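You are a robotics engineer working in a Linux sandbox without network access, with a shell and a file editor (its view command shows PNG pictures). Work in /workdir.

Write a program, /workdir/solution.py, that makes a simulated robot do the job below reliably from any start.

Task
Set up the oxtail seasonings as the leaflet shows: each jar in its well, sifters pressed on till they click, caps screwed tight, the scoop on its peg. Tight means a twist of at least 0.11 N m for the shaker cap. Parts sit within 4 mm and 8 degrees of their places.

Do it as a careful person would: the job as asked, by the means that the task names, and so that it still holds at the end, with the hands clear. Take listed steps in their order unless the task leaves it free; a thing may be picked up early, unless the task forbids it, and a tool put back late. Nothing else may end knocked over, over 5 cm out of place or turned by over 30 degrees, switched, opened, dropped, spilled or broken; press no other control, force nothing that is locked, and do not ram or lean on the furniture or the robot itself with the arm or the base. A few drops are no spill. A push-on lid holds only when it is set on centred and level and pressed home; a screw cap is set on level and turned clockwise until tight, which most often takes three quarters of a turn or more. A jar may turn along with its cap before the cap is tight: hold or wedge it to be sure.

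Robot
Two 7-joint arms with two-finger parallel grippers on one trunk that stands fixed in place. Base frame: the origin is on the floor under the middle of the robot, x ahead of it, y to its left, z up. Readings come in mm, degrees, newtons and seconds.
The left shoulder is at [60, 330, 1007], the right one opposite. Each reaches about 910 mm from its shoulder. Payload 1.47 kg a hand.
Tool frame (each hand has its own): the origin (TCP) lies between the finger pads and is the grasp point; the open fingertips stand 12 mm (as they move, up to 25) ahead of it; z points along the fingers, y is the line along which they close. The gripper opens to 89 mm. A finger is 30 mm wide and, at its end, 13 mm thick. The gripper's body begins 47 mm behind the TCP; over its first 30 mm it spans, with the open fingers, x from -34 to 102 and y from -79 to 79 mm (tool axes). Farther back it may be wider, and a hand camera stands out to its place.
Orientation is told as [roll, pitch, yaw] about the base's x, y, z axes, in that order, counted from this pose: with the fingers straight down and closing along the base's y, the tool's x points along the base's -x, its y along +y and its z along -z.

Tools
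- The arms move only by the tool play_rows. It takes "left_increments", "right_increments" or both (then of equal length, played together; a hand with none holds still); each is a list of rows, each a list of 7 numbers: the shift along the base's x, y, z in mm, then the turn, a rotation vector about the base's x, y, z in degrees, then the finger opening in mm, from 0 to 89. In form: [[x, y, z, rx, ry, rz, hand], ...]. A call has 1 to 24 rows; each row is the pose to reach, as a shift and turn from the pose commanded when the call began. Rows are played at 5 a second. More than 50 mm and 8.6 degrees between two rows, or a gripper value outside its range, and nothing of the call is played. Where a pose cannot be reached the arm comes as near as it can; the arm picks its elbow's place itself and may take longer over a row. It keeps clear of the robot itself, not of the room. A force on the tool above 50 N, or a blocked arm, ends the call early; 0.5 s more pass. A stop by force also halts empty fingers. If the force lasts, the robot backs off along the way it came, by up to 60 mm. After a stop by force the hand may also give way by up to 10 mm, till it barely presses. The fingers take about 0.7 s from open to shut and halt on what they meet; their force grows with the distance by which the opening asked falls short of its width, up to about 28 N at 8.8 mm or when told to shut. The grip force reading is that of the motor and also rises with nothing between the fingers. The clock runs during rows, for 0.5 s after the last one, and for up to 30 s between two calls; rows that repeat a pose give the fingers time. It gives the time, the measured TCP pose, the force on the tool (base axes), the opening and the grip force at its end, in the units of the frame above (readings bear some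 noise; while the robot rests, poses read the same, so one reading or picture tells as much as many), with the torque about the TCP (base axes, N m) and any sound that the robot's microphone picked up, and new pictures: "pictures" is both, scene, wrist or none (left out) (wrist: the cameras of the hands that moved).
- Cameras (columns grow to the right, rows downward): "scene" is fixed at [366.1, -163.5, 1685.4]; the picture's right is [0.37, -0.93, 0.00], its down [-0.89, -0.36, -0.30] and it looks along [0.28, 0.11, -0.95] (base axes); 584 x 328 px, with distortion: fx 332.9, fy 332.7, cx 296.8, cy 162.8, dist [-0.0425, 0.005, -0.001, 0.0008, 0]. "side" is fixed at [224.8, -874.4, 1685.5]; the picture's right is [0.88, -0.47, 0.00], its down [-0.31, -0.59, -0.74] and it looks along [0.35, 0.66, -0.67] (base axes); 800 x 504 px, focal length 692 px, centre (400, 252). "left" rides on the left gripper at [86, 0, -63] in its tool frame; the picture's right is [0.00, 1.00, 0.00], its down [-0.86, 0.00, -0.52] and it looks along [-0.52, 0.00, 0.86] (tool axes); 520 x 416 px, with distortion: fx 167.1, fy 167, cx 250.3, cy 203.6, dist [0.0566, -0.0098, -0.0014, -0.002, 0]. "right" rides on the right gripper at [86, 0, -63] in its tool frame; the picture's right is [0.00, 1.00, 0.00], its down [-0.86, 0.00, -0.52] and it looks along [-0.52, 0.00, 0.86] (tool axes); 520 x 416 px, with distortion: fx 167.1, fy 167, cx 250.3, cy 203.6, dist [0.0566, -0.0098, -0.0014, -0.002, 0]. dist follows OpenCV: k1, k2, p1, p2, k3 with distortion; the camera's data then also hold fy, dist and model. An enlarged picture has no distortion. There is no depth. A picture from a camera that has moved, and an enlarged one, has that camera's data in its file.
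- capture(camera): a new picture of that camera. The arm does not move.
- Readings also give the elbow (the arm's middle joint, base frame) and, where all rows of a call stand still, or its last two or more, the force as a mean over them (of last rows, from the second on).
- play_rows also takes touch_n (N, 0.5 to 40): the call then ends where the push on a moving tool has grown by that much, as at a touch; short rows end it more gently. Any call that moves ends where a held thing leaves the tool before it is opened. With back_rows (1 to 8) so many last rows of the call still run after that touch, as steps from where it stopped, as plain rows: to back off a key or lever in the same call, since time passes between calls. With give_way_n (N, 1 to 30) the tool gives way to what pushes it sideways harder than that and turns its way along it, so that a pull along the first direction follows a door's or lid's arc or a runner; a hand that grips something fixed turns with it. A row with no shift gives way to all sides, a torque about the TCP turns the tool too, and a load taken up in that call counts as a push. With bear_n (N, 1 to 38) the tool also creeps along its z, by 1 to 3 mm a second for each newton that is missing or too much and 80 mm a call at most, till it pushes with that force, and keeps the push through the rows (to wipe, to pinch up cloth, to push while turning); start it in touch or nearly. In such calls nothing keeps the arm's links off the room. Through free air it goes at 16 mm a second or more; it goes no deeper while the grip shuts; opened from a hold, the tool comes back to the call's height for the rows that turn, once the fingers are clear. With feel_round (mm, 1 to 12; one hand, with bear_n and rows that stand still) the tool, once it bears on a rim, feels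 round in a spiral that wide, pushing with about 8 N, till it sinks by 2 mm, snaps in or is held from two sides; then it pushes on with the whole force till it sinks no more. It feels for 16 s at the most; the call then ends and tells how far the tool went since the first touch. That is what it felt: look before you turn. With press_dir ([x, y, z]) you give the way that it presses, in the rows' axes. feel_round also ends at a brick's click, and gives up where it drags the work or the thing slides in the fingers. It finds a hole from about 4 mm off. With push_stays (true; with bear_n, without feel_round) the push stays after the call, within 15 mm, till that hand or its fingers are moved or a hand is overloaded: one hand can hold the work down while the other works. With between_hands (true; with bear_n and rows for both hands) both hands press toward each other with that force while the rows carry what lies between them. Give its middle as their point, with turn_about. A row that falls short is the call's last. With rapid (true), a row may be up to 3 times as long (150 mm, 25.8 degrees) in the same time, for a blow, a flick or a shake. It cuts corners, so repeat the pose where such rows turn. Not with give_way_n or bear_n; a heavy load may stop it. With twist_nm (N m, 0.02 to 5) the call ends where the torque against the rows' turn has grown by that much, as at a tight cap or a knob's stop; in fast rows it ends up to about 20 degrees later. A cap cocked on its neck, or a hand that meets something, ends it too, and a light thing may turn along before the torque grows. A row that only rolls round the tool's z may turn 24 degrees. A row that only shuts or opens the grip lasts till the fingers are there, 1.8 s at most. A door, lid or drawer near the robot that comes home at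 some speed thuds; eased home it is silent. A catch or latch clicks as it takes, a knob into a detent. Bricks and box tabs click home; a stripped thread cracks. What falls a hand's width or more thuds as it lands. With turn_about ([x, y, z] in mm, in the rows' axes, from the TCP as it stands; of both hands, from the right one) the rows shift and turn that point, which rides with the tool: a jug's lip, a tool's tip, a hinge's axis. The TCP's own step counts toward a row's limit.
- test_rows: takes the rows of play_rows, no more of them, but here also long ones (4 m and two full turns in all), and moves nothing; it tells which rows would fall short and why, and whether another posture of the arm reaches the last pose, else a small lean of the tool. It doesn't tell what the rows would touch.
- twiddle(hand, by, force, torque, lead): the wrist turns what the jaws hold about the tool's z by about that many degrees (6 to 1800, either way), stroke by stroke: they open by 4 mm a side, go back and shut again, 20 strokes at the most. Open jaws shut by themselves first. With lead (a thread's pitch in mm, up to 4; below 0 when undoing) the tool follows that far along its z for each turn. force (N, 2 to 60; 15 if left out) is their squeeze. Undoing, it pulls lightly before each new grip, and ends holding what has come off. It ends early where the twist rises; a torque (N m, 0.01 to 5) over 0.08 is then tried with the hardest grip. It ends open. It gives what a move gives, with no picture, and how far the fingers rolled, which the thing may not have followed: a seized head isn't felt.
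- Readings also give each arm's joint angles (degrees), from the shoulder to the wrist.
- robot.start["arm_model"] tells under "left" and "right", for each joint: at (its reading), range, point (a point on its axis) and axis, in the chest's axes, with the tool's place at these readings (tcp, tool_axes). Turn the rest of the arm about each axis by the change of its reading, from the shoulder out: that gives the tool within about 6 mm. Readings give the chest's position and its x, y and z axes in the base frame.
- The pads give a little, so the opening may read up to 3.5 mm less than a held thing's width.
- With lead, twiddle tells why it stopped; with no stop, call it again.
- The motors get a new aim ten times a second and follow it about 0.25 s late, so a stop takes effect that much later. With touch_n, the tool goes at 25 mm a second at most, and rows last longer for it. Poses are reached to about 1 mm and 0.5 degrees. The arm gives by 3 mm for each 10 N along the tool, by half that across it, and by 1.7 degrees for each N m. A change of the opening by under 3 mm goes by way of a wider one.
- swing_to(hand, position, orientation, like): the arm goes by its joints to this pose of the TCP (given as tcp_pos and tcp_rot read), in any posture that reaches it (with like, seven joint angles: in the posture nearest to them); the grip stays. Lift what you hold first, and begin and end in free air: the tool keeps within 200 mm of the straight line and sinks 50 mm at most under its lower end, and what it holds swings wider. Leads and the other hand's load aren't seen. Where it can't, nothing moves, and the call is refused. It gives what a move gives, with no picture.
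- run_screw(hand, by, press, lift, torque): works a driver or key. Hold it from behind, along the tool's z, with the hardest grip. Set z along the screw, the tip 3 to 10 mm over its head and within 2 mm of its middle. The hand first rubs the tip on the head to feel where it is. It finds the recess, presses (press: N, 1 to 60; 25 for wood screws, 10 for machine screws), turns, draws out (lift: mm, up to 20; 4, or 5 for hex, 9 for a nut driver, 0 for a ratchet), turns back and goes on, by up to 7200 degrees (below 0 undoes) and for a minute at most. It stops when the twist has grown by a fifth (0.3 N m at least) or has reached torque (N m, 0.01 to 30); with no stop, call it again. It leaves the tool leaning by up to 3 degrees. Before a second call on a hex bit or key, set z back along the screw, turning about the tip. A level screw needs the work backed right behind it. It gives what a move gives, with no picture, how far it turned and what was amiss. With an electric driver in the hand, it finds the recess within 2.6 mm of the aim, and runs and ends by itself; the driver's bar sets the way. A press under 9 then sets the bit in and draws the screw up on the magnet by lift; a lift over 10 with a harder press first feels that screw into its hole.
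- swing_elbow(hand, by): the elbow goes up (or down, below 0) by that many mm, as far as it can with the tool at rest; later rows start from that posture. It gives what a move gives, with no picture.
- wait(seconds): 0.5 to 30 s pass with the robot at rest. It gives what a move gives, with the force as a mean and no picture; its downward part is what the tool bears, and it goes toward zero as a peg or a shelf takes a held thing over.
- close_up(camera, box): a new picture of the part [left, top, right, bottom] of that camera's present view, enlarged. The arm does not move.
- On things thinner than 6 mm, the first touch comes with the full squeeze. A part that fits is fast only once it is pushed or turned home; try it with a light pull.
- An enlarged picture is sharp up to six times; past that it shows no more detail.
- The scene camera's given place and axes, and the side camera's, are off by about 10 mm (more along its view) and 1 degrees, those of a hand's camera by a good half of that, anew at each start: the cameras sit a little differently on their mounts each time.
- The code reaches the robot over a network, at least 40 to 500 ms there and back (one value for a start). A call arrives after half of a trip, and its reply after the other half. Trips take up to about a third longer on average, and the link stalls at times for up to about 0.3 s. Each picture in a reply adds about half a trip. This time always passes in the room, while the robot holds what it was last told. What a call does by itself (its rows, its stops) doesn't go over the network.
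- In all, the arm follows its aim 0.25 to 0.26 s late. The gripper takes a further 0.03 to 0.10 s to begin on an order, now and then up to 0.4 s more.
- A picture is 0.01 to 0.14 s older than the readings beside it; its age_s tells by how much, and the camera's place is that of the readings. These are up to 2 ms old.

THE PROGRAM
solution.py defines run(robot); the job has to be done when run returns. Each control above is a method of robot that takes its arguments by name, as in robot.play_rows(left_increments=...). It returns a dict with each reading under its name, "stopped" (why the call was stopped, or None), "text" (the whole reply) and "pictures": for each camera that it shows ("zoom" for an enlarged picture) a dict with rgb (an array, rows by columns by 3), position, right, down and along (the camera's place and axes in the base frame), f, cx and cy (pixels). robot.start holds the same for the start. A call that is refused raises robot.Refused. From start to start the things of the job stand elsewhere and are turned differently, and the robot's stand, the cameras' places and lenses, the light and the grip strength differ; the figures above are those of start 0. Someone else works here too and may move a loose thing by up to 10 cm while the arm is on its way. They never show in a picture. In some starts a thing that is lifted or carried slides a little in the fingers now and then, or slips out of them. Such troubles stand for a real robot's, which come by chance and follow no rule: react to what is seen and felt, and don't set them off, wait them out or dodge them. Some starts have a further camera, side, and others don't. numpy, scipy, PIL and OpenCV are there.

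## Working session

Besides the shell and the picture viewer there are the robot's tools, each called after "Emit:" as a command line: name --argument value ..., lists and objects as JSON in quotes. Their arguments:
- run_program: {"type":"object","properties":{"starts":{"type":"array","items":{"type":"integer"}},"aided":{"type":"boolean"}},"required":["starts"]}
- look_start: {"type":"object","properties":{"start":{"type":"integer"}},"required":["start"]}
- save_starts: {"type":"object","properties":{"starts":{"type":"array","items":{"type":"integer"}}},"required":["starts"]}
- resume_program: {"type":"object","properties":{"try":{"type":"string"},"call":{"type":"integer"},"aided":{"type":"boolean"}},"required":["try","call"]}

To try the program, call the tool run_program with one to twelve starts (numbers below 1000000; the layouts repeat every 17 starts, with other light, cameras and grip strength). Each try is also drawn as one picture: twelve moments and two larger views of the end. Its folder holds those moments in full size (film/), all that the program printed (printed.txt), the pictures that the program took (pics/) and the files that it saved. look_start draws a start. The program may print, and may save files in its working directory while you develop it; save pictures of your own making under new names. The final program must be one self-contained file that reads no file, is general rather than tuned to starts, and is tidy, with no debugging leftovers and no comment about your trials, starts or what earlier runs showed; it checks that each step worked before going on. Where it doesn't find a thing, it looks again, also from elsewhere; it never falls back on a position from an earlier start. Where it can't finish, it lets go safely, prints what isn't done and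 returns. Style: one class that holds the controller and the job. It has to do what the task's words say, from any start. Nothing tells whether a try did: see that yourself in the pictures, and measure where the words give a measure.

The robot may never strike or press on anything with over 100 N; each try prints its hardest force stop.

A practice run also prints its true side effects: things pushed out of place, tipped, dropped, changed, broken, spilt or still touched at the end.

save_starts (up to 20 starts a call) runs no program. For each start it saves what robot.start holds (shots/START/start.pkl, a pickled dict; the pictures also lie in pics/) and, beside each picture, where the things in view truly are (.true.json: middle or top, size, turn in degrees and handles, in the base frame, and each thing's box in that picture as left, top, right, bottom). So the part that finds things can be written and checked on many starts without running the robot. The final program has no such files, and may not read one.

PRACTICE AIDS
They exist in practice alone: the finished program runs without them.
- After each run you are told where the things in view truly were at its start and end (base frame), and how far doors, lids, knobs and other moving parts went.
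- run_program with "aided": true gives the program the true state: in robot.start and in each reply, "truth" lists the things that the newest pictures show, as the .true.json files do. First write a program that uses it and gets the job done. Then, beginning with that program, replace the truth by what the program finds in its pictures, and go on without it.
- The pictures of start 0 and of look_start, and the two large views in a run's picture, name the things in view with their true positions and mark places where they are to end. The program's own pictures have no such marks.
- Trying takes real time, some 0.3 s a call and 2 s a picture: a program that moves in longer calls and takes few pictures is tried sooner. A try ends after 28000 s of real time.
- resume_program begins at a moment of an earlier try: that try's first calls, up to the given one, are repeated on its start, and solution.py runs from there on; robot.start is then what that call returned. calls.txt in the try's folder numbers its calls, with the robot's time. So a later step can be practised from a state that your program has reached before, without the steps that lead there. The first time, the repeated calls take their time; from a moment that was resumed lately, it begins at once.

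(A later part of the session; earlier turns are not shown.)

```bash
cd /workdir && sed -n 1,480p src/z_job.py
```

```text
# ---------------------------------------------------------------- the job

KINDS = {'rack': 'rack', 'curry': 'jar', 'allspice': 'jar', 'first sifter': 'sifter', 'second sifter': 'sifter',
         'red': 'cap', 'green': 'cap', 'scoop': 'scoop'}
LOOK_OF = {name: name.split()[-1] for name in KINDS}
SEARCH_ORDER = ('red', 'green', 'curry', 'first sifter', 'second sifter', 'scoop', 'allspice')
CAP_OF = {'curry': 'red', 'allspice': 'green'}
STEPS = {'jar': 'the {} jar in its well', 'sifter': 'the sifter clicked on the {} jar',
         'cap': 'the cap tight on the {} jar', 'scoop': 'the scoop on its peg'}
SIFTER_SEAT, CAP_LOOSE, CAP_TIGHT = 94.8, 87.7, 83.8
# How far above its place a thing first meets what it goes into or onto.
ENTRY = {'jar': 28.5, 'sifter': 6.5, 'cap': 16.5, 'scoop': 17.0}
SCOOP_PLACE = upright((PEG[0], PEG[1] + HOLE_X, PLATE_TOP), -90)
LEAFLET_LEAN = 25.0
TABLE_MIDDLE = np.array([690.0, 0.0, 740.0])
TALLEST = JAR_HEIGHT + 20
GAPE = 16.0
HOOK_TILT = 15.0
DOWN = [0, 0, -1]
MEETING = (585, 0, 950)
ELBOW_UP = (-33, -33, 0, 125, 0, 87)


class Job:
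    def __init__(self, robot):
        self.robot = robot
        self.now = robot.start
        self.shoulder = {hand: np.array(robot.start['arm_model'][hand]['point'][0]) + robot.start['chest position']
                         for hand in SIDES}
        self.opening = {hand: OPEN for hand in SIDES}
        self.bias = {camera: np.eye(4) for camera in robot.start['pictures']}
        self.aim = {hand: self.tool(hand) for hand in SIDES}
        self.lenses = robot.start['pictures']
        self.mount = {hand: inverse(self.tool(hand)) @ camera_pose(self.lenses[hand]) for hand in SIDES}
        self.correction = {camera: np.eye(4) for camera in self.lenses}
        self.gains = {camera: np.ones(3, np.float32) for camera in self.lenses}
        self.table = TABLE_MIDDLE[2]
        self.things = {}
        self.placed = set()
        self.upset = set()
        self.leaflet = None
        self.gaps = np.full((len(MAP_X), len(MAP_Y)), 100.0)
        self.held = None
        self.in_hand = np.eye(4)
        self.pressed = False
        self.sounds = ''
        self.turned = dict.fromkeys(CAP_OF.values(), 0.0)
        self.undone = [STEPS[kind].format(jar) for kind in ('jar', 'sifter', 'cap') for jar in WELLS]
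        self.undone.append(STEPS['scoop'])

    # ------------------------------------------------------------ moving

    def tool(self, hand):
        pose = frame(self.now[hand + '_tcp_pos'])
        pose[:3, :3] = Rotation.from_euler('xyz', self.now[hand + '_tcp_rot'], degrees=True).as_matrix()
        return self.bias[hand] @ pose @ FINGERS_DOWN

    def rows(self, hand, poses):
        aim, turn, rows = self.aim[hand], np.zeros(3), []
        for pose in poses:
            short = turn_between(aim, pose)
            turn = min((short, short - 360 * unit(short)), key=lambda way: np.linalg.norm(way - turn))
            rows.append([float(v) for v in (*(pose[:3, 3] - aim[:3, 3]), *turn, self.opening[hand])])
        return {hand + '_increments': rows}

    def play(self, hand, poses, trust=1.0, **options):
        """Plays poses as rows; False if stopped. Trust is how far the measured pose replaces the one aimed at."""
        self.now = self.robot.play_rows(**self.rows(hand, poses), **options)
        self.sounds += str(self.now.get('heard', ''))
        self.pressed |= bool(self.now['stopped'])
        self.aim[hand] = blend(poses[-1], self.tool(hand), 1.0 if self.now['stopped'] else trust)
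        return not self.now['stopped']

    def follow(self, hand, poses, trust=1.0, **options):
        for first in range(0, len(poses), 20):
            part = poses[first:first + 20]
            last = first + 20 >= len(poses)
            if not self.play(hand, part + part[-1:] * (2 * last), trust * last, **options):
                return False
        return True

    def slide(self, hand, goal, stride=15.0, trust=0.8, **options):
        return self.follow(hand, steps(self.aim[hand], goal, stride), trust, **options)

    def set_fingers(self, hand, opening):
        self.opening[hand] = float(opening)
        self.play(hand, [self.aim[hand]] * 3, 0.0)

    def clicked(self):
        return 'snap' in self.sounds

    def closed_on(self, hand, width, askew=0.0):
        return -4.5 < self.now[hand + '_width'] - width < 3.5 + 0.6 * width * np.radians(askew)

    def held_width(self):
        return width_at(KINDS[self.held], inverse(self.in_hand))

    def front(self):
        """How near to the robot a thing may lie and still be well on the table."""
        return self.things['rack'][0, 3] - 178

    def obstacles(self, *without):
        found = [(pose, LUMPS[KINDS[name]]) for name, pose in self.things.items() if name not in without]
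        if self.leaflet is not None:
            found.append((self.leaflet @ frame(rotvec=(0, LEAFLET_LEAN, 0)), LUMPS['leaflet']))
        return found

    def spin_to(self, hand, goal):
        """The spin that brings the hand to the goal's heading without passing the last joint's stop."""
        start, shoulder = self.aim[hand], self.shoulder[hand]
        rough = (SIDES[hand] * (twist(shoulder, goal) - self.now[hand + '_joint angles'][6] - 180)
                 + wrap(heading(goal[:3, 3] - shoulder) - heading(start[:3, 3] - shoulder)))
        return rough + wrap(tool_angles(goal)[0] - tool_angles(start)[0] - rough)

    def route(self, hand, goal):
        """The lowest way to the goal that keeps clear; an empty hand crosses above all that may have been moved."""
        start, spin = self.aim[hand], self.spin_to(hand, goal)
        lowest = max(start[2, 3], goal[2, 3])
        loaded = self.held and not self.opening[hand]
        if loaded:
            load = carry(self.in_hand, lump_skin(LUMPS[KINDS[self.held]]))
            points = np.concatenate([hand_skin(self.held_width()), load])
        else:
            points, lowest = hand_skin(self.opening[hand]), max(lowest, self.table + TALLEST + 30)
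        obstacles = self.obstacles(self.held)
        ends = [(pose[:3, 3], clearance(carry(pose, points), obstacles)) for pose in (start, goal)]

        def sag(pose):
            body, drop = carry(pose, points), 0
            if at_cells(self.gaps, body[body[:, 2] < body[:, 2].min() + 40]).min() > 10:
                while body[:, 2].min() - drop > self.table + 32 and clearance(body - (drop + 10) * Z, obstacles) > 25:
                    drop += 10
            return drop

        best = (-np.inf, None)
        detours = itertools.product((0, 25, 50, 80, 120, 170), (0, 60, 130, 190) if loaded else (0, 60, 130))
        for rise, back in sorted(detours, key=lambda detour: (5 if loaded else 1) * detour[0] + detour[1]):
            path = arch(self.shoulder[hand], start, goal, spin, lowest + rise, back,
                        *((25.0, sag, self.front() + 45) if loaded else (35.0,)))
            spare = np.inf
            for pose in (pose for a, b in zip([start] + path, path) for pose in steps(a, b, 12.0)):
                wanted = min(20.0, *(room - 3 + 0.25 * np.linalg.norm(pose[:3, 3] - end) for end, room in ends))
                spare = min(spare, clearance(carry(pose, points), obstacles) - wanted,
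                            wrist_room(self.shoulder[hand], pose, obstacles))
                if spare < best[0]:
                    break
            if spare >= 0:
                return path
            best = max(best, (spare, path), key=lambda item: item[0])
        return best[1]

    def arrived(self, hand, goal):
        return distance(self.tool(hand), goal) < 12 and np.linalg.norm(turn_between(self.tool(hand), goal)) < 5

    def open_route(self, hand, goal):
        """The way to the goal, or None if the arm cannot follow it from its present posture."""
        path = self.route(hand, goal)
        stride = max(3, len(path) // 24 + 1)
        test = self.robot.test_rows(**self.rows(hand, path[::-stride][::-1]))
        return None if hand + ' hand would fall short' in test else path

    def travel(self, hand, goal):
        """Goes to the goal through free air; False if the hand did not get there."""
        path = self.open_route(hand, goal)
        if path is None:
            self.park(hand)
            path = self.open_route(hand, goal)
        return path is not None and self.follow(hand, path) and self.arrived(hand, goal)

    def swivel(self, hand):
        return abs(self.now[hand + '_joint angles'][2])

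    def park(self, *hands):
        """Takes hands out of the way and brings their elbows back up."""
        for hand in hands:
            position, spin = (320, 500 * SIDES[hand], 1060), 60 * SIDES[hand]
            goal = tool_pose(position, spin)
            if not self.arrived(hand, goal):
                path = self.open_route(hand, goal) or self.route(hand, tool_pose(
                    (min(self.aim[hand][0, 3], 600), self.aim[hand][1, 3], 1060), *tool_angles(self.aim[hand])))
                self.follow(hand, path)
            if self.swivel(hand) > 40 or not self.arrived(hand, goal):
                posture = (*ELBOW_UP, twist(self.shoulder[hand], goal) - 180)
                with contextlib.suppress(self.robot.Refused):
                    self.now = self.robot.swing_to(hand=hand, position=position, orientation=(0, 0, spin), like=posture)
                    self.aim[hand] = self.tool(hand)

    def call_up(self, hand):
        """Readies one hand for work and keeps the other out of its way."""
        self.park(*(other for other in SIDES if other != hand or self.swivel(hand) > 60))

    def back_off(self, hand):
        self.slide(hand, self.aim[hand] @ shift(z=-60), trust=1.0)

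    # ------------------------------------------------------------ seeing

    def eye(self, camera):
        told = self.tool(camera) @ self.mount[camera] if camera in SIDES else camera_pose(self.lenses[camera])
        return told @ self.correction[camera]

    def look(self, camera, centre=None, radius=0.0):
        """A new view from a camera; enlarged to a ball in the room if one is given."""
        if centre is None:
            picture = self.robot.capture(camera=camera)['pictures'][camera]
        else:
            part = picture_part(self.lenses[camera], carry(inverse(self.eye(camera)), centre), radius)
            picture = self.robot.close_up(camera=camera, box=part)['pictures']['zoom']
        told = self.bias[camera] @ camera_pose(picture)
        view = make_view(picture, told @ self.correction[camera], gains=self.gains[camera])
        if camera in SIDES:
            view['tool'] = told @ inverse(self.mount[camera])
            view['screens'].append((view['tool'], finger_boxes(self.now[camera + '_width'])))
        return view

    def look_at(self, camera, name, pose, margin):
        """An enlarged view of a thing, in which the other things count as screens."""
        boxes = np.array(bounds(LUMPS[KINDS[name]]))
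        low, high = boxes[:, 0].min(0), boxes[:, 1].max(0)
        view = self.look(camera, carry(pose, (low + high) / 2), (high - low).max() / 2 + margin)
        view['screens'] += [(other, [box(*part) for part in bounds(LUMPS[KINDS[key]], -1.0)])
                            for key, other in self.things.items()
                            if key != name and KINDS[key] in ('rack', 'jar')
                            and (key == 'rack' or np.linalg.norm(other[:2, 3] - pose[:2, 3]) > 30)
                            and not (key == 'rack' and pose[2, 3] > self.table + 3)]
        return view

    def examine(self, camera, name, guess, reach, swing, lift=1e-3):
        """The pose of a thing that lies near a guess, or None."""
        view = self.look_at(camera, name, guess, reach + 8)
        pose, share = fit_standing(view, KINDS[name], guess, reach, swing, lift)
        # A jar shows few of its edges from straight above, while clutter meets many of them by chance.
        enough = ENOUGH_EDGES + (0 if KINDS[name] != 'jar' else -0.08 if name in self.things else 0.1)
        return pose if share > enough and has_hue(view, LOOK_OF[name], pose) else None

    def inspect(self, name, eye, point):
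        """The pose of a thing that lies any way up and at any height on the line from an eye to a point, or None."""
        kind, hand = KINDS[name], 'left' if point[1] > 0 else 'right'
        top = 116 if np.linalg.norm(point[:2] - self.things['rack'][:2, 3]) < 150 else 56
        lowest, step, reach = {'jar': (22, 6.0, 42), 'scoop': (4, 4.0, 12)}.get(kind, (4, 4.0, 8))
        ray = point + np.outer(self.table + np.arange(lowest, top, step) - point[2], (eye - point) / (eye - point)[2])
        self.call_up(hand)
        self.opening[hand] = OPEN
        views = []
        for turn, pitch in ((70, 0), (160, -10), (250, 0)):
            self.travel(hand, self.lookout(hand, ray.mean(0), turn, pitch, 170 - top / 4))
            views.append(self.look(hand, ray.mean(0), top / 2 + (40 if reach == 8 else 85)))
            views[-1]['screens'] += [(self.things[jar], bounds(LUMPS['jar'], -3.0)[:1])
                                     for jar in WELLS if jar in self.things]
        middles = (ray[:, None] + grid(step, reach, reach, 0)).reshape(-1, 3)
        pose, share = fit_fallen(views, kind, middles, step, self.table)
        new = all(distance(pose, other) > 20 for key, other in self.things.items() if KINDS[key] == kind)
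        coloured = sum(has_hue(view, LOOK_OF[name], pose) for view in views) > 1
        return pose if share > ENOUGH_EDGES + 0.1 and coloured and new else None

    def lookout(self, hand, centre, turn, pitch, away):
        """A hand pose above everything from which its camera sees the centre."""
        shoulder = self.shoulder[hand]
        pose = tool_pose(centre, heading(centre - shoulder) + SIDES[hand] * turn, pitch) @ shift(-10, 0, -away)
        pose = within_reach(shoulder, pose)
        while clearance(carry(pose, hand_skin(OPEN)), self.obstacles()) < 35 and pose[0, 3] > 400:
            pose = shift(-15, 0, 5) @ pose
        return pose

    def calibrate_hand(self, hand):
        """Finds how a hand's camera really sits from views of the rack; gives the rack's pose, or None."""
        model, views, seen = MODELS['rack'], [], []
        self.opening[hand] = OPEN
        for turn, pitch, away in ((40, 25, 190), (95, 0, 150), (190, -32, 170), (255, -5, 210), (150, -8, 150)):
            rack = seen[-1] if seen else self.things['rack']
            self.travel(hand, self.lookout(hand, carry(self.things['rack'], 20 * Z), turn, pitch, away))
            view = self.look(hand, carry(rack, 20 * Z), 120)
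            seeds = search(view, model, [upright(rack[:3, 3], heading(rack[:3, 0]))], grid(3.0, 39, 39, 15), 2.2)
            pose, share = polish([view], model, seeds, (5, 5, 5, 1, 1, 2))[0]
            if share > ENOUGH_EDGES:
                views.append(view)
                seen.append(pose)
        if len(views) < 3:
            return None

        def arrange(values):
            return [(dict(view, pose=view['pose'] @ frame(values[:3], values[3:6])), upright(values[6:9], values[9]))
                    for view in views]

        def mismatch(values):
            corners = np.array(list(itertools.product((-60, 60), (-80, 80), [20])))
            return np.concatenate([(carry(moved['pose'] @ inverse(view['pose']) @ pose, corners)
                                    - carry(rack, corners)).ravel()
                                   for view, pose, (moved, rack) in zip(views, seen, arrange(values))]
                                  + [(values - start) / spread])

        start = np.r_[np.zeros(6), seen[0][:2, 3], self.table, heading(seen[0][:3, 0])]
        spread = np.array([8, 8, 8, 1, 1, 1, 30, 30, 5, 3.0])
        values, shares = refine(model, arrange, least_squares(mismatch, start, loss='soft_l1').x, spread,
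                                (2.0, 1.2, 0.8, 0.8))
        self.correction[hand] = self.correction[hand] @ frame(values[:3], values[3:6])
        self.gains[hand] *= colour_gains(views, seen[0])
        return upright(values[6:9], values[9]) if np.median(shares) > ENOUGH_EDGES else None

    def sight_rack(self, camera):
        """An enlarged view of the rack from a camera and the rack's pose in it; None if it does not show."""
        guesses = spot(self.look(camera), 'rack', self.table, lambda points: points[..., 0] > 850)
        for guess in guesses + [pose for name, pose in self.things.items() if name == 'rack']:
            view = self.look(camera, carry(guess, 20 * Z), 140)
            seen, share = fit_standing(view, 'rack', guess, 18, 7.5, 20)
            if share > ENOUGH_EDGES:
                return view, seen
        return None

    def overlook(self, middle):
        """Brings one hand after the other to places from which it sees the table round a middle; yields it there."""
        for (hand, side), aside in itertools.product(SIDES.items(), (0, 220)):
            self.call_up(hand)
            self.opening[hand] = OPEN
            self.travel(hand, self.lookout(hand, middle + side * aside * Y, 160, -22, 260))
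            yield hand

    def get_bearings(self):
        """Finds the rack and the leaflet, and corrects each camera's place by the rack."""
        self.park(*SIDES)
        overview = self.look('scene')
        self.leaflet = find_leaflet(overview, self.table)
        from_above = self.sight_rack('scene')
        sighting = from_above or next(filter(None, map(self.sight_rack, self.overlook(TABLE_MIDDLE))), None)
        if sighting is None:
            return False
        self.things['rack'] = upright((*sighting[1][:2, 3], self.table), heading(sighting[1][:3, 0]))
        racks = {}
        for hand in list(SIDES) * 2:
            if hand not in racks:
                self.call_up(hand)
                rack = self.calibrate_hand(hand)
                if rack is not None:
                    self.things['rack'] = racks[hand] = rack
        self.park(*SIDES)
        if len(racks) < len(SIDES):
            return False
        rack = self.things['rack'] = blend(*racks.values(), 0.5)
        for hand in SIDES:
            self.bias[hand] = frame(rack[:3, 3] - racks[hand][:3, 3])
            self.aim[hand] = self.tool(hand)
        self.table = rack[2, 3]
        from_above = from_above or self.sight_rack('scene')
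        if from_above:
            view, seen = from_above
            self.gains['scene'] *= colour_gains([view], seen)
            self.correction['scene'] = inverse(view['pose']) @ rack @ inverse(seen) @ view['pose']
        overview['pose'] = self.eye('scene')
        self.leaflet = find_leaflet(overview, self.table)
        return True

    def find(self, camera, inspected):
        """Looks over the table with a camera for the missing things.

        Those that may have fallen are inspected; inspected lists the places where that was in vain.
        """
        overview = self.look(camera)
        eye = overview['pose'][:3, 3]

        def barred(points, name):
            mask = points[..., 0] < self.front()
            for other, pose in self.things.items():
                if LOOK_OF[name] not in self.upset or KINDS[other] == KINDS[name]:
                    mask |= hidden(eye, eye + (points - eye) * 1.6, pose, bounds(LUMPS[KINDS[other]], -2.0))
            if self.leaflet is not None:
                behind = carry(inverse(self.leaflet), points)
                mask |= (behind[..., 0] > 0) & (np.abs(behind[..., 1]) < 240)
            return mask

        for name in sorted(self.missing(), key=lambda name: LOOK_OF[name] in self.upset):
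            look = LOOK_OF[name]
            guesses = spot(overview, look, self.table, functools.partial(barred, name=name))
            if look in self.upset:
                guesses = [guess for guess in guesses
                           if all(distance(guess, other) > 20 for key, other in inspected if key == look)][:2]
            for guess in guesses:
                if look in self.upset:
                    pose = self.inspect(name, eye, carry(guess, LOOKS[look][2] * Z))
                else:
                    pose = self.examine(camera, name, guess, *((24, 45) if KINDS[name] == 'jar' else (12, 10)))
                if pose is not None:
                    self.things[name] = pose
                    break
                if look in self.upset:
                    inspected.append((look, guess))
        return overview

    def survey(self):
        """Finds all loose things anew; True if none is missing."""
        self.things = {name: pose for name, pose in self.things.items() if name == 'rack' or name in self.placed}
        for _ in range(3):
            self.park(*SIDES)
            inspected = []
            overview = self.find('scene', inspected)
            for hand in self.overlook(self.things['rack'][:3, 3]) if self.missing() else ():
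                self.find(hand, inspected)
                if not self.missing():
                    break
            self.gaps = clutter_gaps(overview, self.table, self.obstacles())
            if not self.missing():
                return True
            self.upset |= {LOOK_OF[name] for name in self.missing()}
        return False

    def forget(self, name):
        """Notes that a thing has to be found anew and may lie any way up."""
        self.things.pop(name, None)
        self.upset.add(LOOK_OF[name])

    def missing(self):
        return [name for name in SEARCH_ORDER if name not in self.things]

    def measure_held(self, hand):
        """Sees how the held thing lies in the fingers; False if it cannot be made out."""
        view = self.look_at(hand, self.held, self.tool(hand) @ self.in_hand, 16)
        in_hand, share = fit_held(view, KINDS[self.held], self.in_hand, self.pressed)
        if share > ENOUGH_EDGES:
            self.in_hand = in_hand
        return share > ENOUGH_EDGES

    # ------------------------------------------------------------ choosing a grip

    def strain(self, hand, poses, opening, obstacles):
        """How awkward these tool poses are; infinite if one is out of reach or too near something."""
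        cost = awkwardness(self.shoulder[hand], poses) if poses[0][2, 2] < -0.55 else np.inf
        if cost == np.inf:
            return cost
        points = np.concatenate([carry(pose, hand_skin(opening)) for pose in poses])
        room = min(clearance(points, obstacles, 20.0), carry(poses[0], BODY_SKIN)[:, 2].min() - self.table,
                   wrist_room(self.shoulder[hand], poses[0], obstacles))
        clutter = at_cells(self.gaps, points[points[:, 2] < self.table + 50]).min(initial=12)
        return cost + 60 / room + 12 - clutter if room >= 2 else np.inf

    def stance(self, hand, name, poses, grip, rise, *without):
        """The least awkward of a thing's poses for a hand that has this grip on it, with its strain."""
        obstacles, width, options = self.obstacles(name, *without), width_at(KINDS[name], grip), []
        for pose in poses:
            tool = pose @ grip
            strain = self.strain(hand, [tool, shift(z=rise) @ tool, tool @ shift(z=-30), tool @ shift(z=-60)],
                                 width + GAPE, obstacles)
            grounded = (strain < np.inf and tilt_of(pose) > 7 and name != self.held
                        and clearance(carry(tool, hand_skin(width)), [(self.things['rack'], FLOORS)]) < -1)
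            options.append((np.inf if grounded else strain, pose))
        return min(options, key=lambda option: option[0])

    def plan(self, name, places=None, *without):
        """The cost of the best way to take a thing, to one of the places if given; and its hand, grip and poses."""
        kind, tilt, best = KINDS[name], tilt_of(self.things[name]), (np.inf, None)
        for pitch, hand in itertools.product(PITCHES, SIDES):
            for cost, grip in grips(kind, pitch) if places else makeshift_grips(kind, pitch, tilt):
                cost += abs(pitch) / 3
                if cost + 6 < best[0]:
                    taking, source = self.stance(hand, name, alike(kind, self.things[name]), grip, 25)
                    if cost + taking + 3 < best[0]:
                        leaving, place = (self.stance(hand, name, places, grip, ENTRY[kind] + 20, *without)
                                          if places else (3, None))
                        best = min(best, (cost + taking + leaving, (hand, grip, source, place)), key=lambda o: o[0])
        return best

    def places(self, name, jar=None):
        """The poses in which a thing may be brought to its place."""
        kind, rack = KINDS[name], self.things['rack']
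        if kind == 'scoop':
            return [rack @ SCOOP_PLACE @ frame(rotvec=roll * X) for roll in (0, 3, -3, 6, -6)]
        if kind == 'jar':
            return alike(kind, rack @ shift(*WELLS[name], PLATE_TOP))
        return alike(kind, self.things[jar] @ shift(z=SIFTER_SEAT if kind == 'sifter' else CAP_LOOSE))

    def cargo(self, jar):
        """A jar and what sits on it."""
        if jar is None:
            return []
        return [name for name in self.placed if np.linalg.norm(self.things[name][:2, 3] - self.things[jar][:2, 3]) < 15]

    def free_place(self, hand, lie=np.eye(4), shunned=()):
        """A roomy spot of bare table where the hand can put the held thing, lying as given; None if there is none."""
        rack, points = self.things['rack'], lump_skin(LUMPS[KINDS[self.held]])
        obstacles = self.obstacles() + [(rack @ shift(*well, PLATE_TOP), LUMPS['jar']) for well in WELLS.values()]
        lie, spots = shift(z=-carry(lie, points)[:, 2].min()) @ lie, []
```

```bash
cd /workdir && sed -n 481,951p src/z_job.py
```

```text
        for x, y, yaw in itertools.product(range(540, 700, 20), range(-300, 401, 20), range(0, 360, 30)):
            pose = upright((x, y, self.table), yaw) @ lie
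            body = carry(pose, points)
            if body[:, 0].min() > self.front() and all(distance(pose, other) > 30 for other in shunned):
                room = min(clearance(body, obstacles, 50.0), 1.5 * at_cells(self.gaps, body).min())
                if room > 12:
                    spots.append((0.08 * abs(y - rack[1, 3]) + 0.08 * abs(x - 590) - room, pose))
        best = (np.inf, None)
        for cost, pose in sorted(spots, key=lambda spot: spot[0]):
            if cost + 3 < best[0]:
                strain, _ = self.stance(hand, self.held, [pose], inverse(self.in_hand), 25)
                best = min(best, (cost + strain, pose), key=lambda option: option[0])
        return best[1]

    def grip_cost(self, name, supposed):
        """The cost of taking a thing if some things lay in these other poses."""
        known, self.things = self.things, {**self.things, **supposed}
        cost, _ = self.plan(name)
        self.things = known
        return cost

    def best_push(self, name):
        """The hand and the stroke that push a thing to where a grip fits it; None if there are none."""
        obstacles, body = self.obstacles(name), carry(self.things[name], lump_skin(LUMPS[KINDS[name]]))
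        middle, options = np.r_[body[:, :2].mean(0), body[:, 2].min() + min(np.ptp(body[:, 2]) / 3, 18)], []
        for angle, length in itertools.product(range(0, 360, 15), (50, 90, 130)):
            way = upright((0, 0, 0), angle)[:3, 0]
            rooms = [clearance(body + far * way, obstacles, 50.0) for far in range(0, length + 1, 10)]
            if min(rooms) < min(rooms[0], 6) - 3 or (body + length * way)[:, 0].min() < self.front():
                continue
            behind = middle + way * (((body - middle) @ way).min() - 22)
            for pitch, turn, hand in itertools.product((0, -15, -30, -45), (180, 150, 210, 120, 240), SIDES):
                start = upright(behind, heading(behind - self.shoulder[hand]) + turn) @ low_grip(0, pitch, 0, 0)
                end = frame((length + 12) * way) @ start
                strain = max(self.strain(hand, [pose, shift(z=60) @ pose], 0, obstacles)
                             for pose in [start] + steps(start, end, 20.0))
                if strain < np.inf:
                    cost = strain + abs(pitch) / 3 - rooms[-1] + length * (0.1 + 0.4 * way[0])
                    options.append((cost, frame(length * way) @ self.things[name], (hand, start, end)))
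                    break
        return next((push for _, pose, push in sorted(options, key=lambda option: option[0])[:12]
                     if self.grip_cost(name, {name: pose}) < np.inf), None)

    def meetings(self, giver):
        """Poses in the air for the held thing, each with a grip that the other hand can then take; the best first."""
        kind, taker, held = KINDS[self.held], OTHER[giver], inverse(self.in_hand)
        giving = [(held, [lump(*part) for part in finger_boxes(self.held_width()) + BODY + CAMERA_BODY])]
        options = []
        for pitch, turn, over in itertools.product((0, -15, 15), alike(kind, np.eye(4)), (False, True)):
            for cost, grip in grips(kind, pitch):
                cost, grip = (cost + 60, turned_over(kind, turn) @ grip) if over else (cost, turn @ grip)
                room = min(clearance(carry(grip @ shift(z=-back), hand_skin(WIDTHS[kind] + GAPE)), giving, 12.0)
                           for back in (0, 20, 40, 60))
                if room < 3:
                    continue
                facing = Rotation.align_vectors([SIDES[taker] * Y], [held[:3, 2] - grip[:3, 2]])[0]
                between = frame(rotvec=facing.as_rotvec(degrees=True)) @ shift(z=-MIDDLE[kind])
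                for roll in range(0, 360, 15):
                    pose = frame(MEETING, roll * Y) @ between
                    tools = {giver: pose @ held, taker: pose @ grip}
                    effort = sum(awkwardness(self.shoulder[hand], [tool]) + 20 * tool[2, 2]
                                 + (twist(self.shoulder[hand], tool) - 180) ** 2 / 2000 for hand, tool in tools.items())
                    if effort < np.inf and all(tool[2, 2] < 0.2 for tool in tools.values()):
                        options.append((cost + abs(pitch) / 3 + 30 / room + effort, pose, grip))
        return [option[1:] for option in sorted(options, key=lambda option: option[0])]

    # ------------------------------------------------------------ taking and leaving

    def take(self, name, hand, grip, source):
        """Picks a thing up. If that fails, the thing's pose is either corrected or forgotten."""
        kind = KINDS[name]
        self.call_up(hand)
        self.opening[hand] = width_at(kind, grip) + GAPE
        above = within_reach(self.shoulder[hand], shift(z=70 if kind != 'jar' else 45) @ source @ grip @ shift(z=-45))
        swing = 30 if kind == 'jar' else 8
        seen = self.examine(hand, name, source, 14, swing) if self.travel(hand, above) else None
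        if seen is not None and self.stance(hand, name, [seen], grip, 25)[0] == np.inf:
            self.things[name] = seen
            return False
        if seen is not None:
            near = self.slide(hand, seen @ grip @ shift(z=-62 if kind == 'jar' else -48), touch_n=4)
            seen = self.examine(hand, name, seen, 5, 3) if near else None
        del self.things[name]
        if seen is None or not self.grasp(name, hand, grip, seen):
            return False
        self.slide(hand, shift(z=25) @ self.aim[hand], 9.0)
        return self.still_holds(hand)

    def grasp(self, name, hand, grip, seen):
        """Moves in on a thing from near by and shuts the fingers on it; backs off if they do not find it."""
        width, goal, square = width_at(KINDS[name], grip), seen @ grip, squared(KINDS[name], grip)
        if self.slide(hand, goal @ shift(z=-20), touch_n=4) and self.slide(hand, goal @ shift(z=-4.5), touch_n=4):
            self.slide(hand, goal, trust=0.4, touch_n=4)
            self.set_fingers(hand, 0)
        if self.opening[hand] or not self.closed_on(hand, width, np.linalg.norm(turn_between(grip, square))):
            self.forget(name)
            self.set_fingers(hand, width + GAPE)
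            self.back_off(hand)
            return False
        self.held, self.in_hand, self.pressed = name, inverse(self.tool(hand)) @ seen, False
        self.in_hand[1, 3] = inverse(grip)[1, 3]
        self.in_hand[:3, :3] = inverse(square)[:3, :3]
        return True

    def hand_over(self, giver):
        """Passes a thing that is held the wrong way up to the other hand; gives the hand that then has it."""
        name, taker, width = self.held, OTHER[giver], self.held_width()
        model = MODELS[KINDS[name]]
        self.opening[taker] = WIDTHS[KINDS[name]] + GAPE
        for pose, grip in self.meetings(giver)[:12:4]:
            goals = {giver: self.holding_at(pose), taker: pose @ grip @ shift(z=-60)}
            ready = {hand: hanging(shift(y=120 * SIDES[hand]) @ goal) for hand, goal in goals.items()}
            met = (all(self.travel(hand, ready[hand]) for hand in goals) and self.still_holds(giver)
                   and all(self.slide(hand, goals[hand], 25.0) and self.arrived(hand, goals[hand]) for hand in goals))
            passed = False
            if self.still_holds(giver) and met:
                pose = self.tool(giver) @ self.in_hand
                view = self.look_at(taker, name, pose, 22)
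                view['screens'] = [view['screens'][0], (self.tool(giver), finger_boxes(width))]
                seeds = search(view, model, [pose], grid(2.0, 12, 12, 12), 1.5)
                seen, share = polish([view], model, seeds, (3, 3, 3, 2, 2, 2))[0]
                passed = self.grasp(name, taker, grip, seen if share > ENOUGH_EDGES else pose)
            if passed:
                self.set_fingers(giver, width + GAPE)
                self.back_off(giver)
            for hand in (giver, taker) if passed else (taker, giver):
                if self.aim[hand][2, 2] > -0.99 and self.aim[hand][2, 3] > MEETING[2] - 80:
                    self.slide(hand, ready[hand], 25.0)
            if passed or not self.held:
                break
        holder = taker if self.held and not self.opening[taker] else giver
        self.park(OTHER[holder])
        return holder

    def still_holds(self, hand):
        if self.held and self.now[hand + '_width'] < 5:
            self.forget(self.held)
            self.held = None
            self.slide(hand, shift(z=40) @ self.aim[hand], trust=1.0)
        return self.held is not None

    def holding_at(self, pose):
        """The tool pose that brings the held thing to this pose."""
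        return pose @ inverse(self.in_hand)

    def height_over(self, hand, place):
        return (self.tool(hand) @ self.in_hand)[2, 3] - place[2, 3]

    def overhang(self, place):
        """How far the fingertips stand out below the held thing when it lies as at this place."""
        thing = carry(place, lump_skin(LUMPS[KINDS[self.held]]))
        return max(0.0, thing[:, 2].min() - carry(self.holding_at(place), hand_skin(self.held_width()))[:, 2].min())

    def can_reach(self, hand, place):
        """Whether the arm can bring the held thing to a place, as it now lies in the fingers."""
        shoulder, goal = self.shoulder[hand], self.holding_at(place)
        return (stretch(shoulder, goal) < STRETCH + 6 and goal[2, 2] < -0.5
                and wrist_room(shoulder, goal, self.obstacles()) > -2)

    def hover(self, hand, place, height):
        """Holds the thing steady at a height over a place, having seen how it lies in the fingers."""
        goal = within_reach(self.shoulder[hand], self.holding_at(shift(z=height + 22) @ place))
        there = self.travel(hand, goal)
        if not self.still_holds(hand):
            return False
        self.measure_held(hand)
        if not (there and self.can_reach(hand, place)):
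            return False
        for rise in (12, 5, 0):
            goal = self.holding_at(shift(z=height + rise) @ place)
            if not (self.slide(hand, goal, touch_n=3) and self.still_holds(hand)):
                return False
        return self.arrived(hand, goal)

    def sink(self, hand, place, push):
        """Lowers the held thing toward a place until it touches; gives how far short it stays."""
        self.slide(hand, self.holding_at(shift(z=-7) @ place), 4.0, touch_n=push)
        return self.height_over(hand, place)

    def feel_in(self, hand, force):
        """Feels round for the way in and pushes home, then takes the push off again."""
        self.play(hand, [self.aim[hand]] * 3, bear_n=force, feel_round=5, press_dir=DOWN)
        if self.now[hand + '_force'][2] > 2:
            self.play(hand, [shift(z=min(self.now[hand + '_force'][2] / 1.6, 15)) @ self.aim[hand]] * 3)

    def let_go(self, hand):
        self.set_fingers(hand, self.held_width() + GAPE - 4)
        self.held = None
        self.back_off(hand)

    def confirm(self, hand, name, place):
        """Notes where a thing now is; True if a picture shows it within 3 mm and 5 degrees of its place."""
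        place = self.things[name] = upright(place[:3, 3], heading(place[:3, 0]))
        seen = None
        for turn in (None, 130, 200):
            if turn is None or self.travel(hand, self.lookout(hand, carry(place, 20 * Z), turn, -12, 160)):
                pose = self.examine(hand, name, place, 6, 6)
                if pose is not None:
                    seen = self.things[name] = pose
                    if distance(seen, place) < 3 and np.linalg.norm(turn_between(seen, place)) < 5:
                        return True
        if seen is None:
            self.forget(name)
        return False

    def set_down(self, hand):
        """Stands the held thing on a free spot of the table, or failing that lays it there as it is held."""
        name, tried = self.held, []
        for pitch in (None, None, None, np.clip(tool_angles(self.aim[hand])[1], -40, 20), 0, 0):
            lie = np.eye(4) if pitch is None else tool_pose((0, 0, 0), 0, pitch) @ self.in_hand
            place = self.free_place(hand, upright(-lie[:3, 3]) @ lie, tried) if self.still_holds(hand) else None
            if place is None:
                continue
            tried.append(place)
            if (self.hover(hand, place, 6 + self.overhang(place))
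                    and self.sink(hand, place, 3) < 4 + self.overhang(place) and self.still_holds(hand)):
                self.let_go(hand)
                if pitch is None:
                    self.confirm(hand, name, place)
                else:
                    self.forget(name)
        if self.held:
            self.lay_down(hand)

    def lay_down(self, hand):
        """Lowers the held thing straight down until it rests on something, and lets go."""
        name = self.held
        self.slide(hand, shift(z=self.table - self.aim[hand][2, 3]) @ self.aim[hand], touch_n=3)
        if self.still_holds(hand):
            self.let_go(hand)
            self.forget(name)

    def push_clear(self, name):
        """Pushes a thing that no grip fits to where there is more room; False if there is no way to."""
        push = self.best_push(name)
        if push is None:
            return False
        hand, start, end = push
        self.call_up(hand)
        self.opening[hand] = 0.0
        if self.travel(hand, shift(z=60) @ start) and self.slide(hand, start, touch_n=3):
            self.slide(hand, end, touch_n=6)
        self.slide(hand, shift(z=60) @ self.aim[hand], trust=1.0)
        self.forget(name)
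        return True

    def put_aside(self, name):
        """Brings a thing to a free spot from which it can be taken better; False if there is no way to."""
        _, plan = self.plan(name)
        if plan is None:
            return self.push_clear(name)
        hand, grip, source, _ = plan
        if self.take(name, hand, grip, source):
            for _ in range(2):
                if self.held and self.free_place(hand) is None:
                    hand = self.hand_over(hand)
            self.set_down(hand)
        return True

    # ------------------------------------------------------------ the steps
    # Each seat_ method begins with the thing held just over its place and tells whether it went home.

    def seat_jar(self, hand, place):
        if self.sink(hand, place, 6) > 4 and self.still_holds(hand):
            self.feel_in(hand, 8)
        return self.height_over(hand, place) < 8

    def seat_sifter(self, hand, place):
        self.sink(hand, place, 3)
        if not self.clicked() and self.still_holds(hand):
            self.feel_in(hand, 20)
        return self.clicked() or distance(self.tool(hand) @ self.in_hand, place) < 3.5

    def seat_cap(self, hand, place):
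        """Hooks the tilted cap's low edge over the sifter, which draws the jar's neck in line, then levels it."""
        low_side = unit((self.shoulder[hand] - place[:3, 3]) * (1, 1, 0))

        def at(aside, tilt, height):
            foot = place[:3, 3] + aside * low_side + (ENTRY['cap'] + height) * Z
            return self.holding_at(frame(foot, tilt * np.cross(Z, low_side)) @ frame(-place[:3, 3]) @ place)

        way = [at(6, HOOK_TILT, 1.5), at(-3.5, HOOK_TILT, 1.5), at(-3.5, 0, -5), at(0, 0, -8)]
        hooked = (self.slide(hand, at(6, HOOK_TILT, 14)) and self.slide(hand, at(6, HOOK_TILT, 7), touch_n=3)
                  and self.follow(hand, [pose for a, b in zip([self.aim[hand]] + way, way)
                                         for pose in steps(a, b, 2.0, 2.0)], 0.0, touch_n=4))
        return hooked and self.height_over(hand, place) < ENTRY['cap'] - 4 and self.sink(hand, place, 4) < 8

    def seat_scoop(self, hand, place):
        """Lowers the scoop over its peg. Where it meets the peg's top or a rib, it circles under a light push."""
        short = self.sink(hand, place, 3)
        for _ in range(3):
            if not 3.8 < short < ENTRY['scoop'] + 1 or not self.still_holds(hand):
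                break
            middle = self.holding_at(shift(z=short) @ place)
            circles = [shift(*(1.2 + k / 9) * upright((0, 0, 0), 45 * k)[:2, 0]) @ middle for k in range(20)]
            self.play(hand, circles + [middle] * 2, bear_n=2, press_dir=DOWN)
            if self.height_over(hand, place) < short - 2:
                self.play(hand, [self.aim[hand]] * 10, bear_n=3, press_dir=DOWN, give_way_n=1.5)
            before, short = short, self.height_over(hand, place)
            if before < 8:
                break
        return short < 8

    def seat(self, hand, place):
        """Brings the held thing home, lifting it and looking anew where it meets an edge."""
        kind = KINDS[self.held]
        method = dict(jar=self.seat_jar, sifter=self.seat_sifter, cap=self.seat_cap, scoop=self.seat_scoop)[kind]
        self.sounds = ''
        for nudge in [(0, 0)] * 3 if kind == 'jar' else [(0, 0), (0, 0), (0, 1.2), (0, -1.2), (1.2, 0), (-1.2, 0)]:
            if not self.can_reach(hand, place) or kind == 'sifter' and self.overhang(place) > 2:
                break
            aimed = shift(*nudge) @ place
            home = self.hover(hand, aimed, ENTRY[kind] + (14 if kind == 'cap' else 4)) and method(hand, aimed)
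            if not self.still_holds(hand):
                return False
            if home:
                self.let_go(hand)
                return True
            self.slide(hand, shift(z=ENTRY[kind] + 12 - min(self.height_over(hand, place), ENTRY[kind]))
                       @ self.aim[hand], 6.0)
        name = self.held
        self.set_down(hand)
        self.forget(name)
        return False

    def put(self, name, jar=None):
        """Takes a thing to its place, trying again from wherever it ends up."""
        for _ in range(8):
            if self.missing() and not self.survey():
                return False
            _, plan = self.plan(name, self.places(name, jar), *self.cargo(jar))
            if plan is None:
                if not self.put_aside(name):
                    return False
                continue
            hand, grip, source, place = plan
            if not (self.take(name, hand, grip, source) and self.seat(hand, place)):
                continue
            if not self.confirm(hand, name, place):
                if not self.clicked():
                    continue
                self.things[name] = place
            self.placed.add(name)
            return True
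        return False

    def press_on(self, sifter):
        """Presses a sifter that sits on its neck with the shut fingertips, unless it has clicked already."""
        if self.clicked():
            return True
        top = self.things[sifter] @ shift(z=SIFTER_HEIGHT)
        options = [(abs(pitch) / 3 + strain, hand, pose @ grip)
                   for hand, pitch in itertools.product(SIDES, PITCHES) for grip in [low_grip(0, pitch, 0, 0)]
                   for strain, pose in [self.stance(hand, sifter, alike('sifter', top), grip, 25, *self.placed)]]
        cost, hand, touching = min(options, key=lambda option: option[0])
        self.call_up(hand)
        self.opening[hand] = 0.0
        if cost == np.inf or not self.travel(hand, shift(z=25) @ touching):
            return False
        self.slide(hand, shift(z=10) @ touching)
        self.slide(hand, shift(z=-5) @ touching, 3.0, touch_n=3)
        for force in (15, 30):
            if not self.clicked():
                self.play(hand, [self.aim[hand]] * 10, bear_n=force, press_dir=DOWN)
        self.slide(hand, shift(z=60) @ touching)
        self.slide(hand, shift(z=70) @ touching)
        return self.clicked()

    def strokes(self, cap):
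        """The hand, the grip and the spins of the best clockwise stroke on a cap."""
        best, obstacles = (-np.inf, None), self.obstacles(*self.cargo(cap))
        for hand, pitch in itertools.product(SIDES, (0, -5, -10, -15, -20, -25)):
            grip, centre = grips('cap', pitch)[0][1], self.things[cap][:3, 3]
            middle = heading(centre - self.shoulder[hand]) + 180
            spins = [middle]
            while len(spins) < 21 and all(self.strain(hand, [upright(centre, spin) @ grip], 46 + GAPE, obstacles) < 14
                                          for spin in (spins[0] + 6, spins[-1] - 6)):
                spins = [spins[0] + 6] + spins + [spins[-1] - 6]
            merit = len(spins) - abs(pitch) / 8 + 2 * (self.aim[hand][0, 3] > 400)
            if len(spins) > 4 and merit > best[0]:
                best = (merit, (hand, grip, spins))
        return best[1]

    def screw_tight(self, cap, jar):
        """Turns a cap that sits on its neck, stroke by stroke, until it twice refuses to go on."""
        plan = self.strokes(cap) if cap in self.things else None
        if plan is None:
            return False
        hand, grip, spins = plan
        centre = self.things[cap][:3, 3]

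        def at(spin, sunk):
            return upright(centre - sunk * Z, spin) @ grip

        self.call_up(hand)
        self.opening[hand] = WIDTHS['cap'] + GAPE - 2
        if not (self.travel(hand, at(spins[0], 0) @ shift(z=-50)) and self.slide(hand, at(spins[0], 0) @ shift(z=-25))
                and self.slide(hand, at(spins[0], 0), touch_n=4)):
            self.back_off(hand)
            self.confirm(hand, cap, self.things[cap])
            return False
        limit, refusals = self.turned[cap] + 1100, 0
        while self.turned[cap] < limit and refusals < 2:
            self.set_fingers(hand, 0)
            if not self.closed_on(hand, WIDTHS['cap']):
                break
            way = spins[1:] if not refusals else np.arange(spins[0] - 2, spins[0] - 41, -2)
            free = self.follow(hand, [at(spin, 1.5 + (spins[0] - spin) / 120) for spin in way], 0.0, twist_nm=0.25)
            stroke = (spins[0] - tool_angles(self.tool(hand))[0] + 20) % 360 - 20
            self.turned[cap] += stroke
            refusals = 0 if free else refusals + 1
            self.set_fingers(hand, WIDTHS['cap'] + GAPE - 2)
            if refusals < 2:
                self.follow(hand, [at(spin, 0) for spin in spins[::-1] if spin > spins[0] - max(stroke, 1)])
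        self.set_fingers(hand, WIDTHS['cap'] + GAPE - 2)
        self.back_off(hand)
        seen = self.examine(hand, cap, self.things[jar] @ shift(z=CAP_TIGHT), 6, 0, 3.0)
        if seen is not None:
            self.things[cap] = seen
        return refusals == 2 and self.turned[cap] > 200 and seen is not None

    def clear_the_way(self):
        """Moves forward those things that no hand could take once the jars stand in the rack; gives the jars' order."""
        def blocked(name, jars):
            return self.grip_cost(name, {jar: self.places(jar)[0] for jar in jars})

        for name in SEARCH_ORDER:
            for _ in range(3):
                if KINDS[name] == 'jar' or blocked(name, WELLS) < blocked(name, ()) + 12 or not self.put_aside(name):
                    break
                if self.missing() and not self.survey():
                    return list(WELLS)
        return min(itertools.permutations(WELLS), key=lambda jars: blocked(jars[0], ()) + blocked(jars[1], jars[:1]))

    def work(self):
        """Does the steps in their order and ticks each off; stops at one that fails."""
        if not (self.get_bearings() and self.survey()):
            return
        for jar in self.clear_the_way():
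            if not self.put(jar):
                return
            self.undone.remove(STEPS['jar'].format(jar))
        for jar in WELLS:
            sifter = min((name for name in KINDS if KINDS[name] == 'sifter' and name not in self.placed),
                         key=lambda name: self.plan(name, self.places(name, jar), jar)[0] if name in self.things else 0)
            if not (self.put(sifter, jar) and any(self.press_on(sifter) for _ in range(2))):
                return
            self.undone.remove(STEPS['sifter'].format(jar))
        for jar, cap in CAP_OF.items():
            if not (self.put(cap, jar) and any(self.screw_tight(cap, jar) for _ in range(3))):
                return
            self.undone.remove(STEPS['cap'].format(jar))
        if self.put('scoop'):
            self.undone.remove(STEPS['scoop'])

    def run(self):
        try:
            self.work()
        except self.robot.Refused as refusal:
            print('The robot refused a call:', refusal)
        for hand in SIDES:
            if self.held and not self.opening[hand]:
                self.lay_down(hand)
        self.park(*SIDES)
        if self.undone and self.missing():
            print('Not found:', ', '.join(self.missing()))
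        print('Not done: ' + '; '.join(self.undone) if self.undone else 'All steps are done.')


def run(robot):
    Job(robot).run()
```

```bash
cd /workdir && grep -n "open(\|import os\|pickle\|print(" solution.py; grep -n "#" solution.py | grep -v -- "-----" | head -40; md5sum solution.py
```

```text
1858:            print('The robot refused a call:', refusal)
1864:            print('Not found:', ', '.join(self.missing()))
1865:        print('Not done: ' + '; '.join(self.undone) if self.undone else 'All steps are done.')
67:# An edge point is four vectors: its place, its direction and the normals of the two faces that meet there.
94:# Rack frame: origin on the table under the plate's middle, x from the scoop's ledge toward the wells.
99:# Scoop frame: origin under its middle, x from the bowl toward the hole.
172:# How a fallen thing may lie: the step between its turns about the upright, and its turns about its own x.
422:    # Seen along its axis, a jar hardly shows how it leans; it counts as unturned until it has pressed on something.
488:        # It may be propped on something at any angle.
530:# For each look: its tones less those of the table's wood, their spread, the height at which to look for it,
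531:# its inside, its surroundings and the turns to try.
615:# For each look: a circle on its top (centre, radius) and the limits of its two colour tones there.
735:# A lump is a box (low corner, high corner) swollen sideways by a radius.
754:# What a fallen thing may rest on, in the rack's frame.
806:# Turns that lay a thing on its top or side, each with how far below its middle its grips then count from.
846:            # It is stood up most easily with the fingers pointing toward its foot and the camera on that side.
847:            # Leaning the hand about the jar's axis reaches farther; the pads then turn the jar square to them.
931:# How far above its place a thing first meets what it goes into or onto.
1151:        # A jar shows few of its edges from straight above, while clutter meets many of them by chance.
1659:    # Each seat_ method begins with the thing held just over its place and tells whether it went home.
020c0939160e2425c42dc47aaf801d85  solution.py
```

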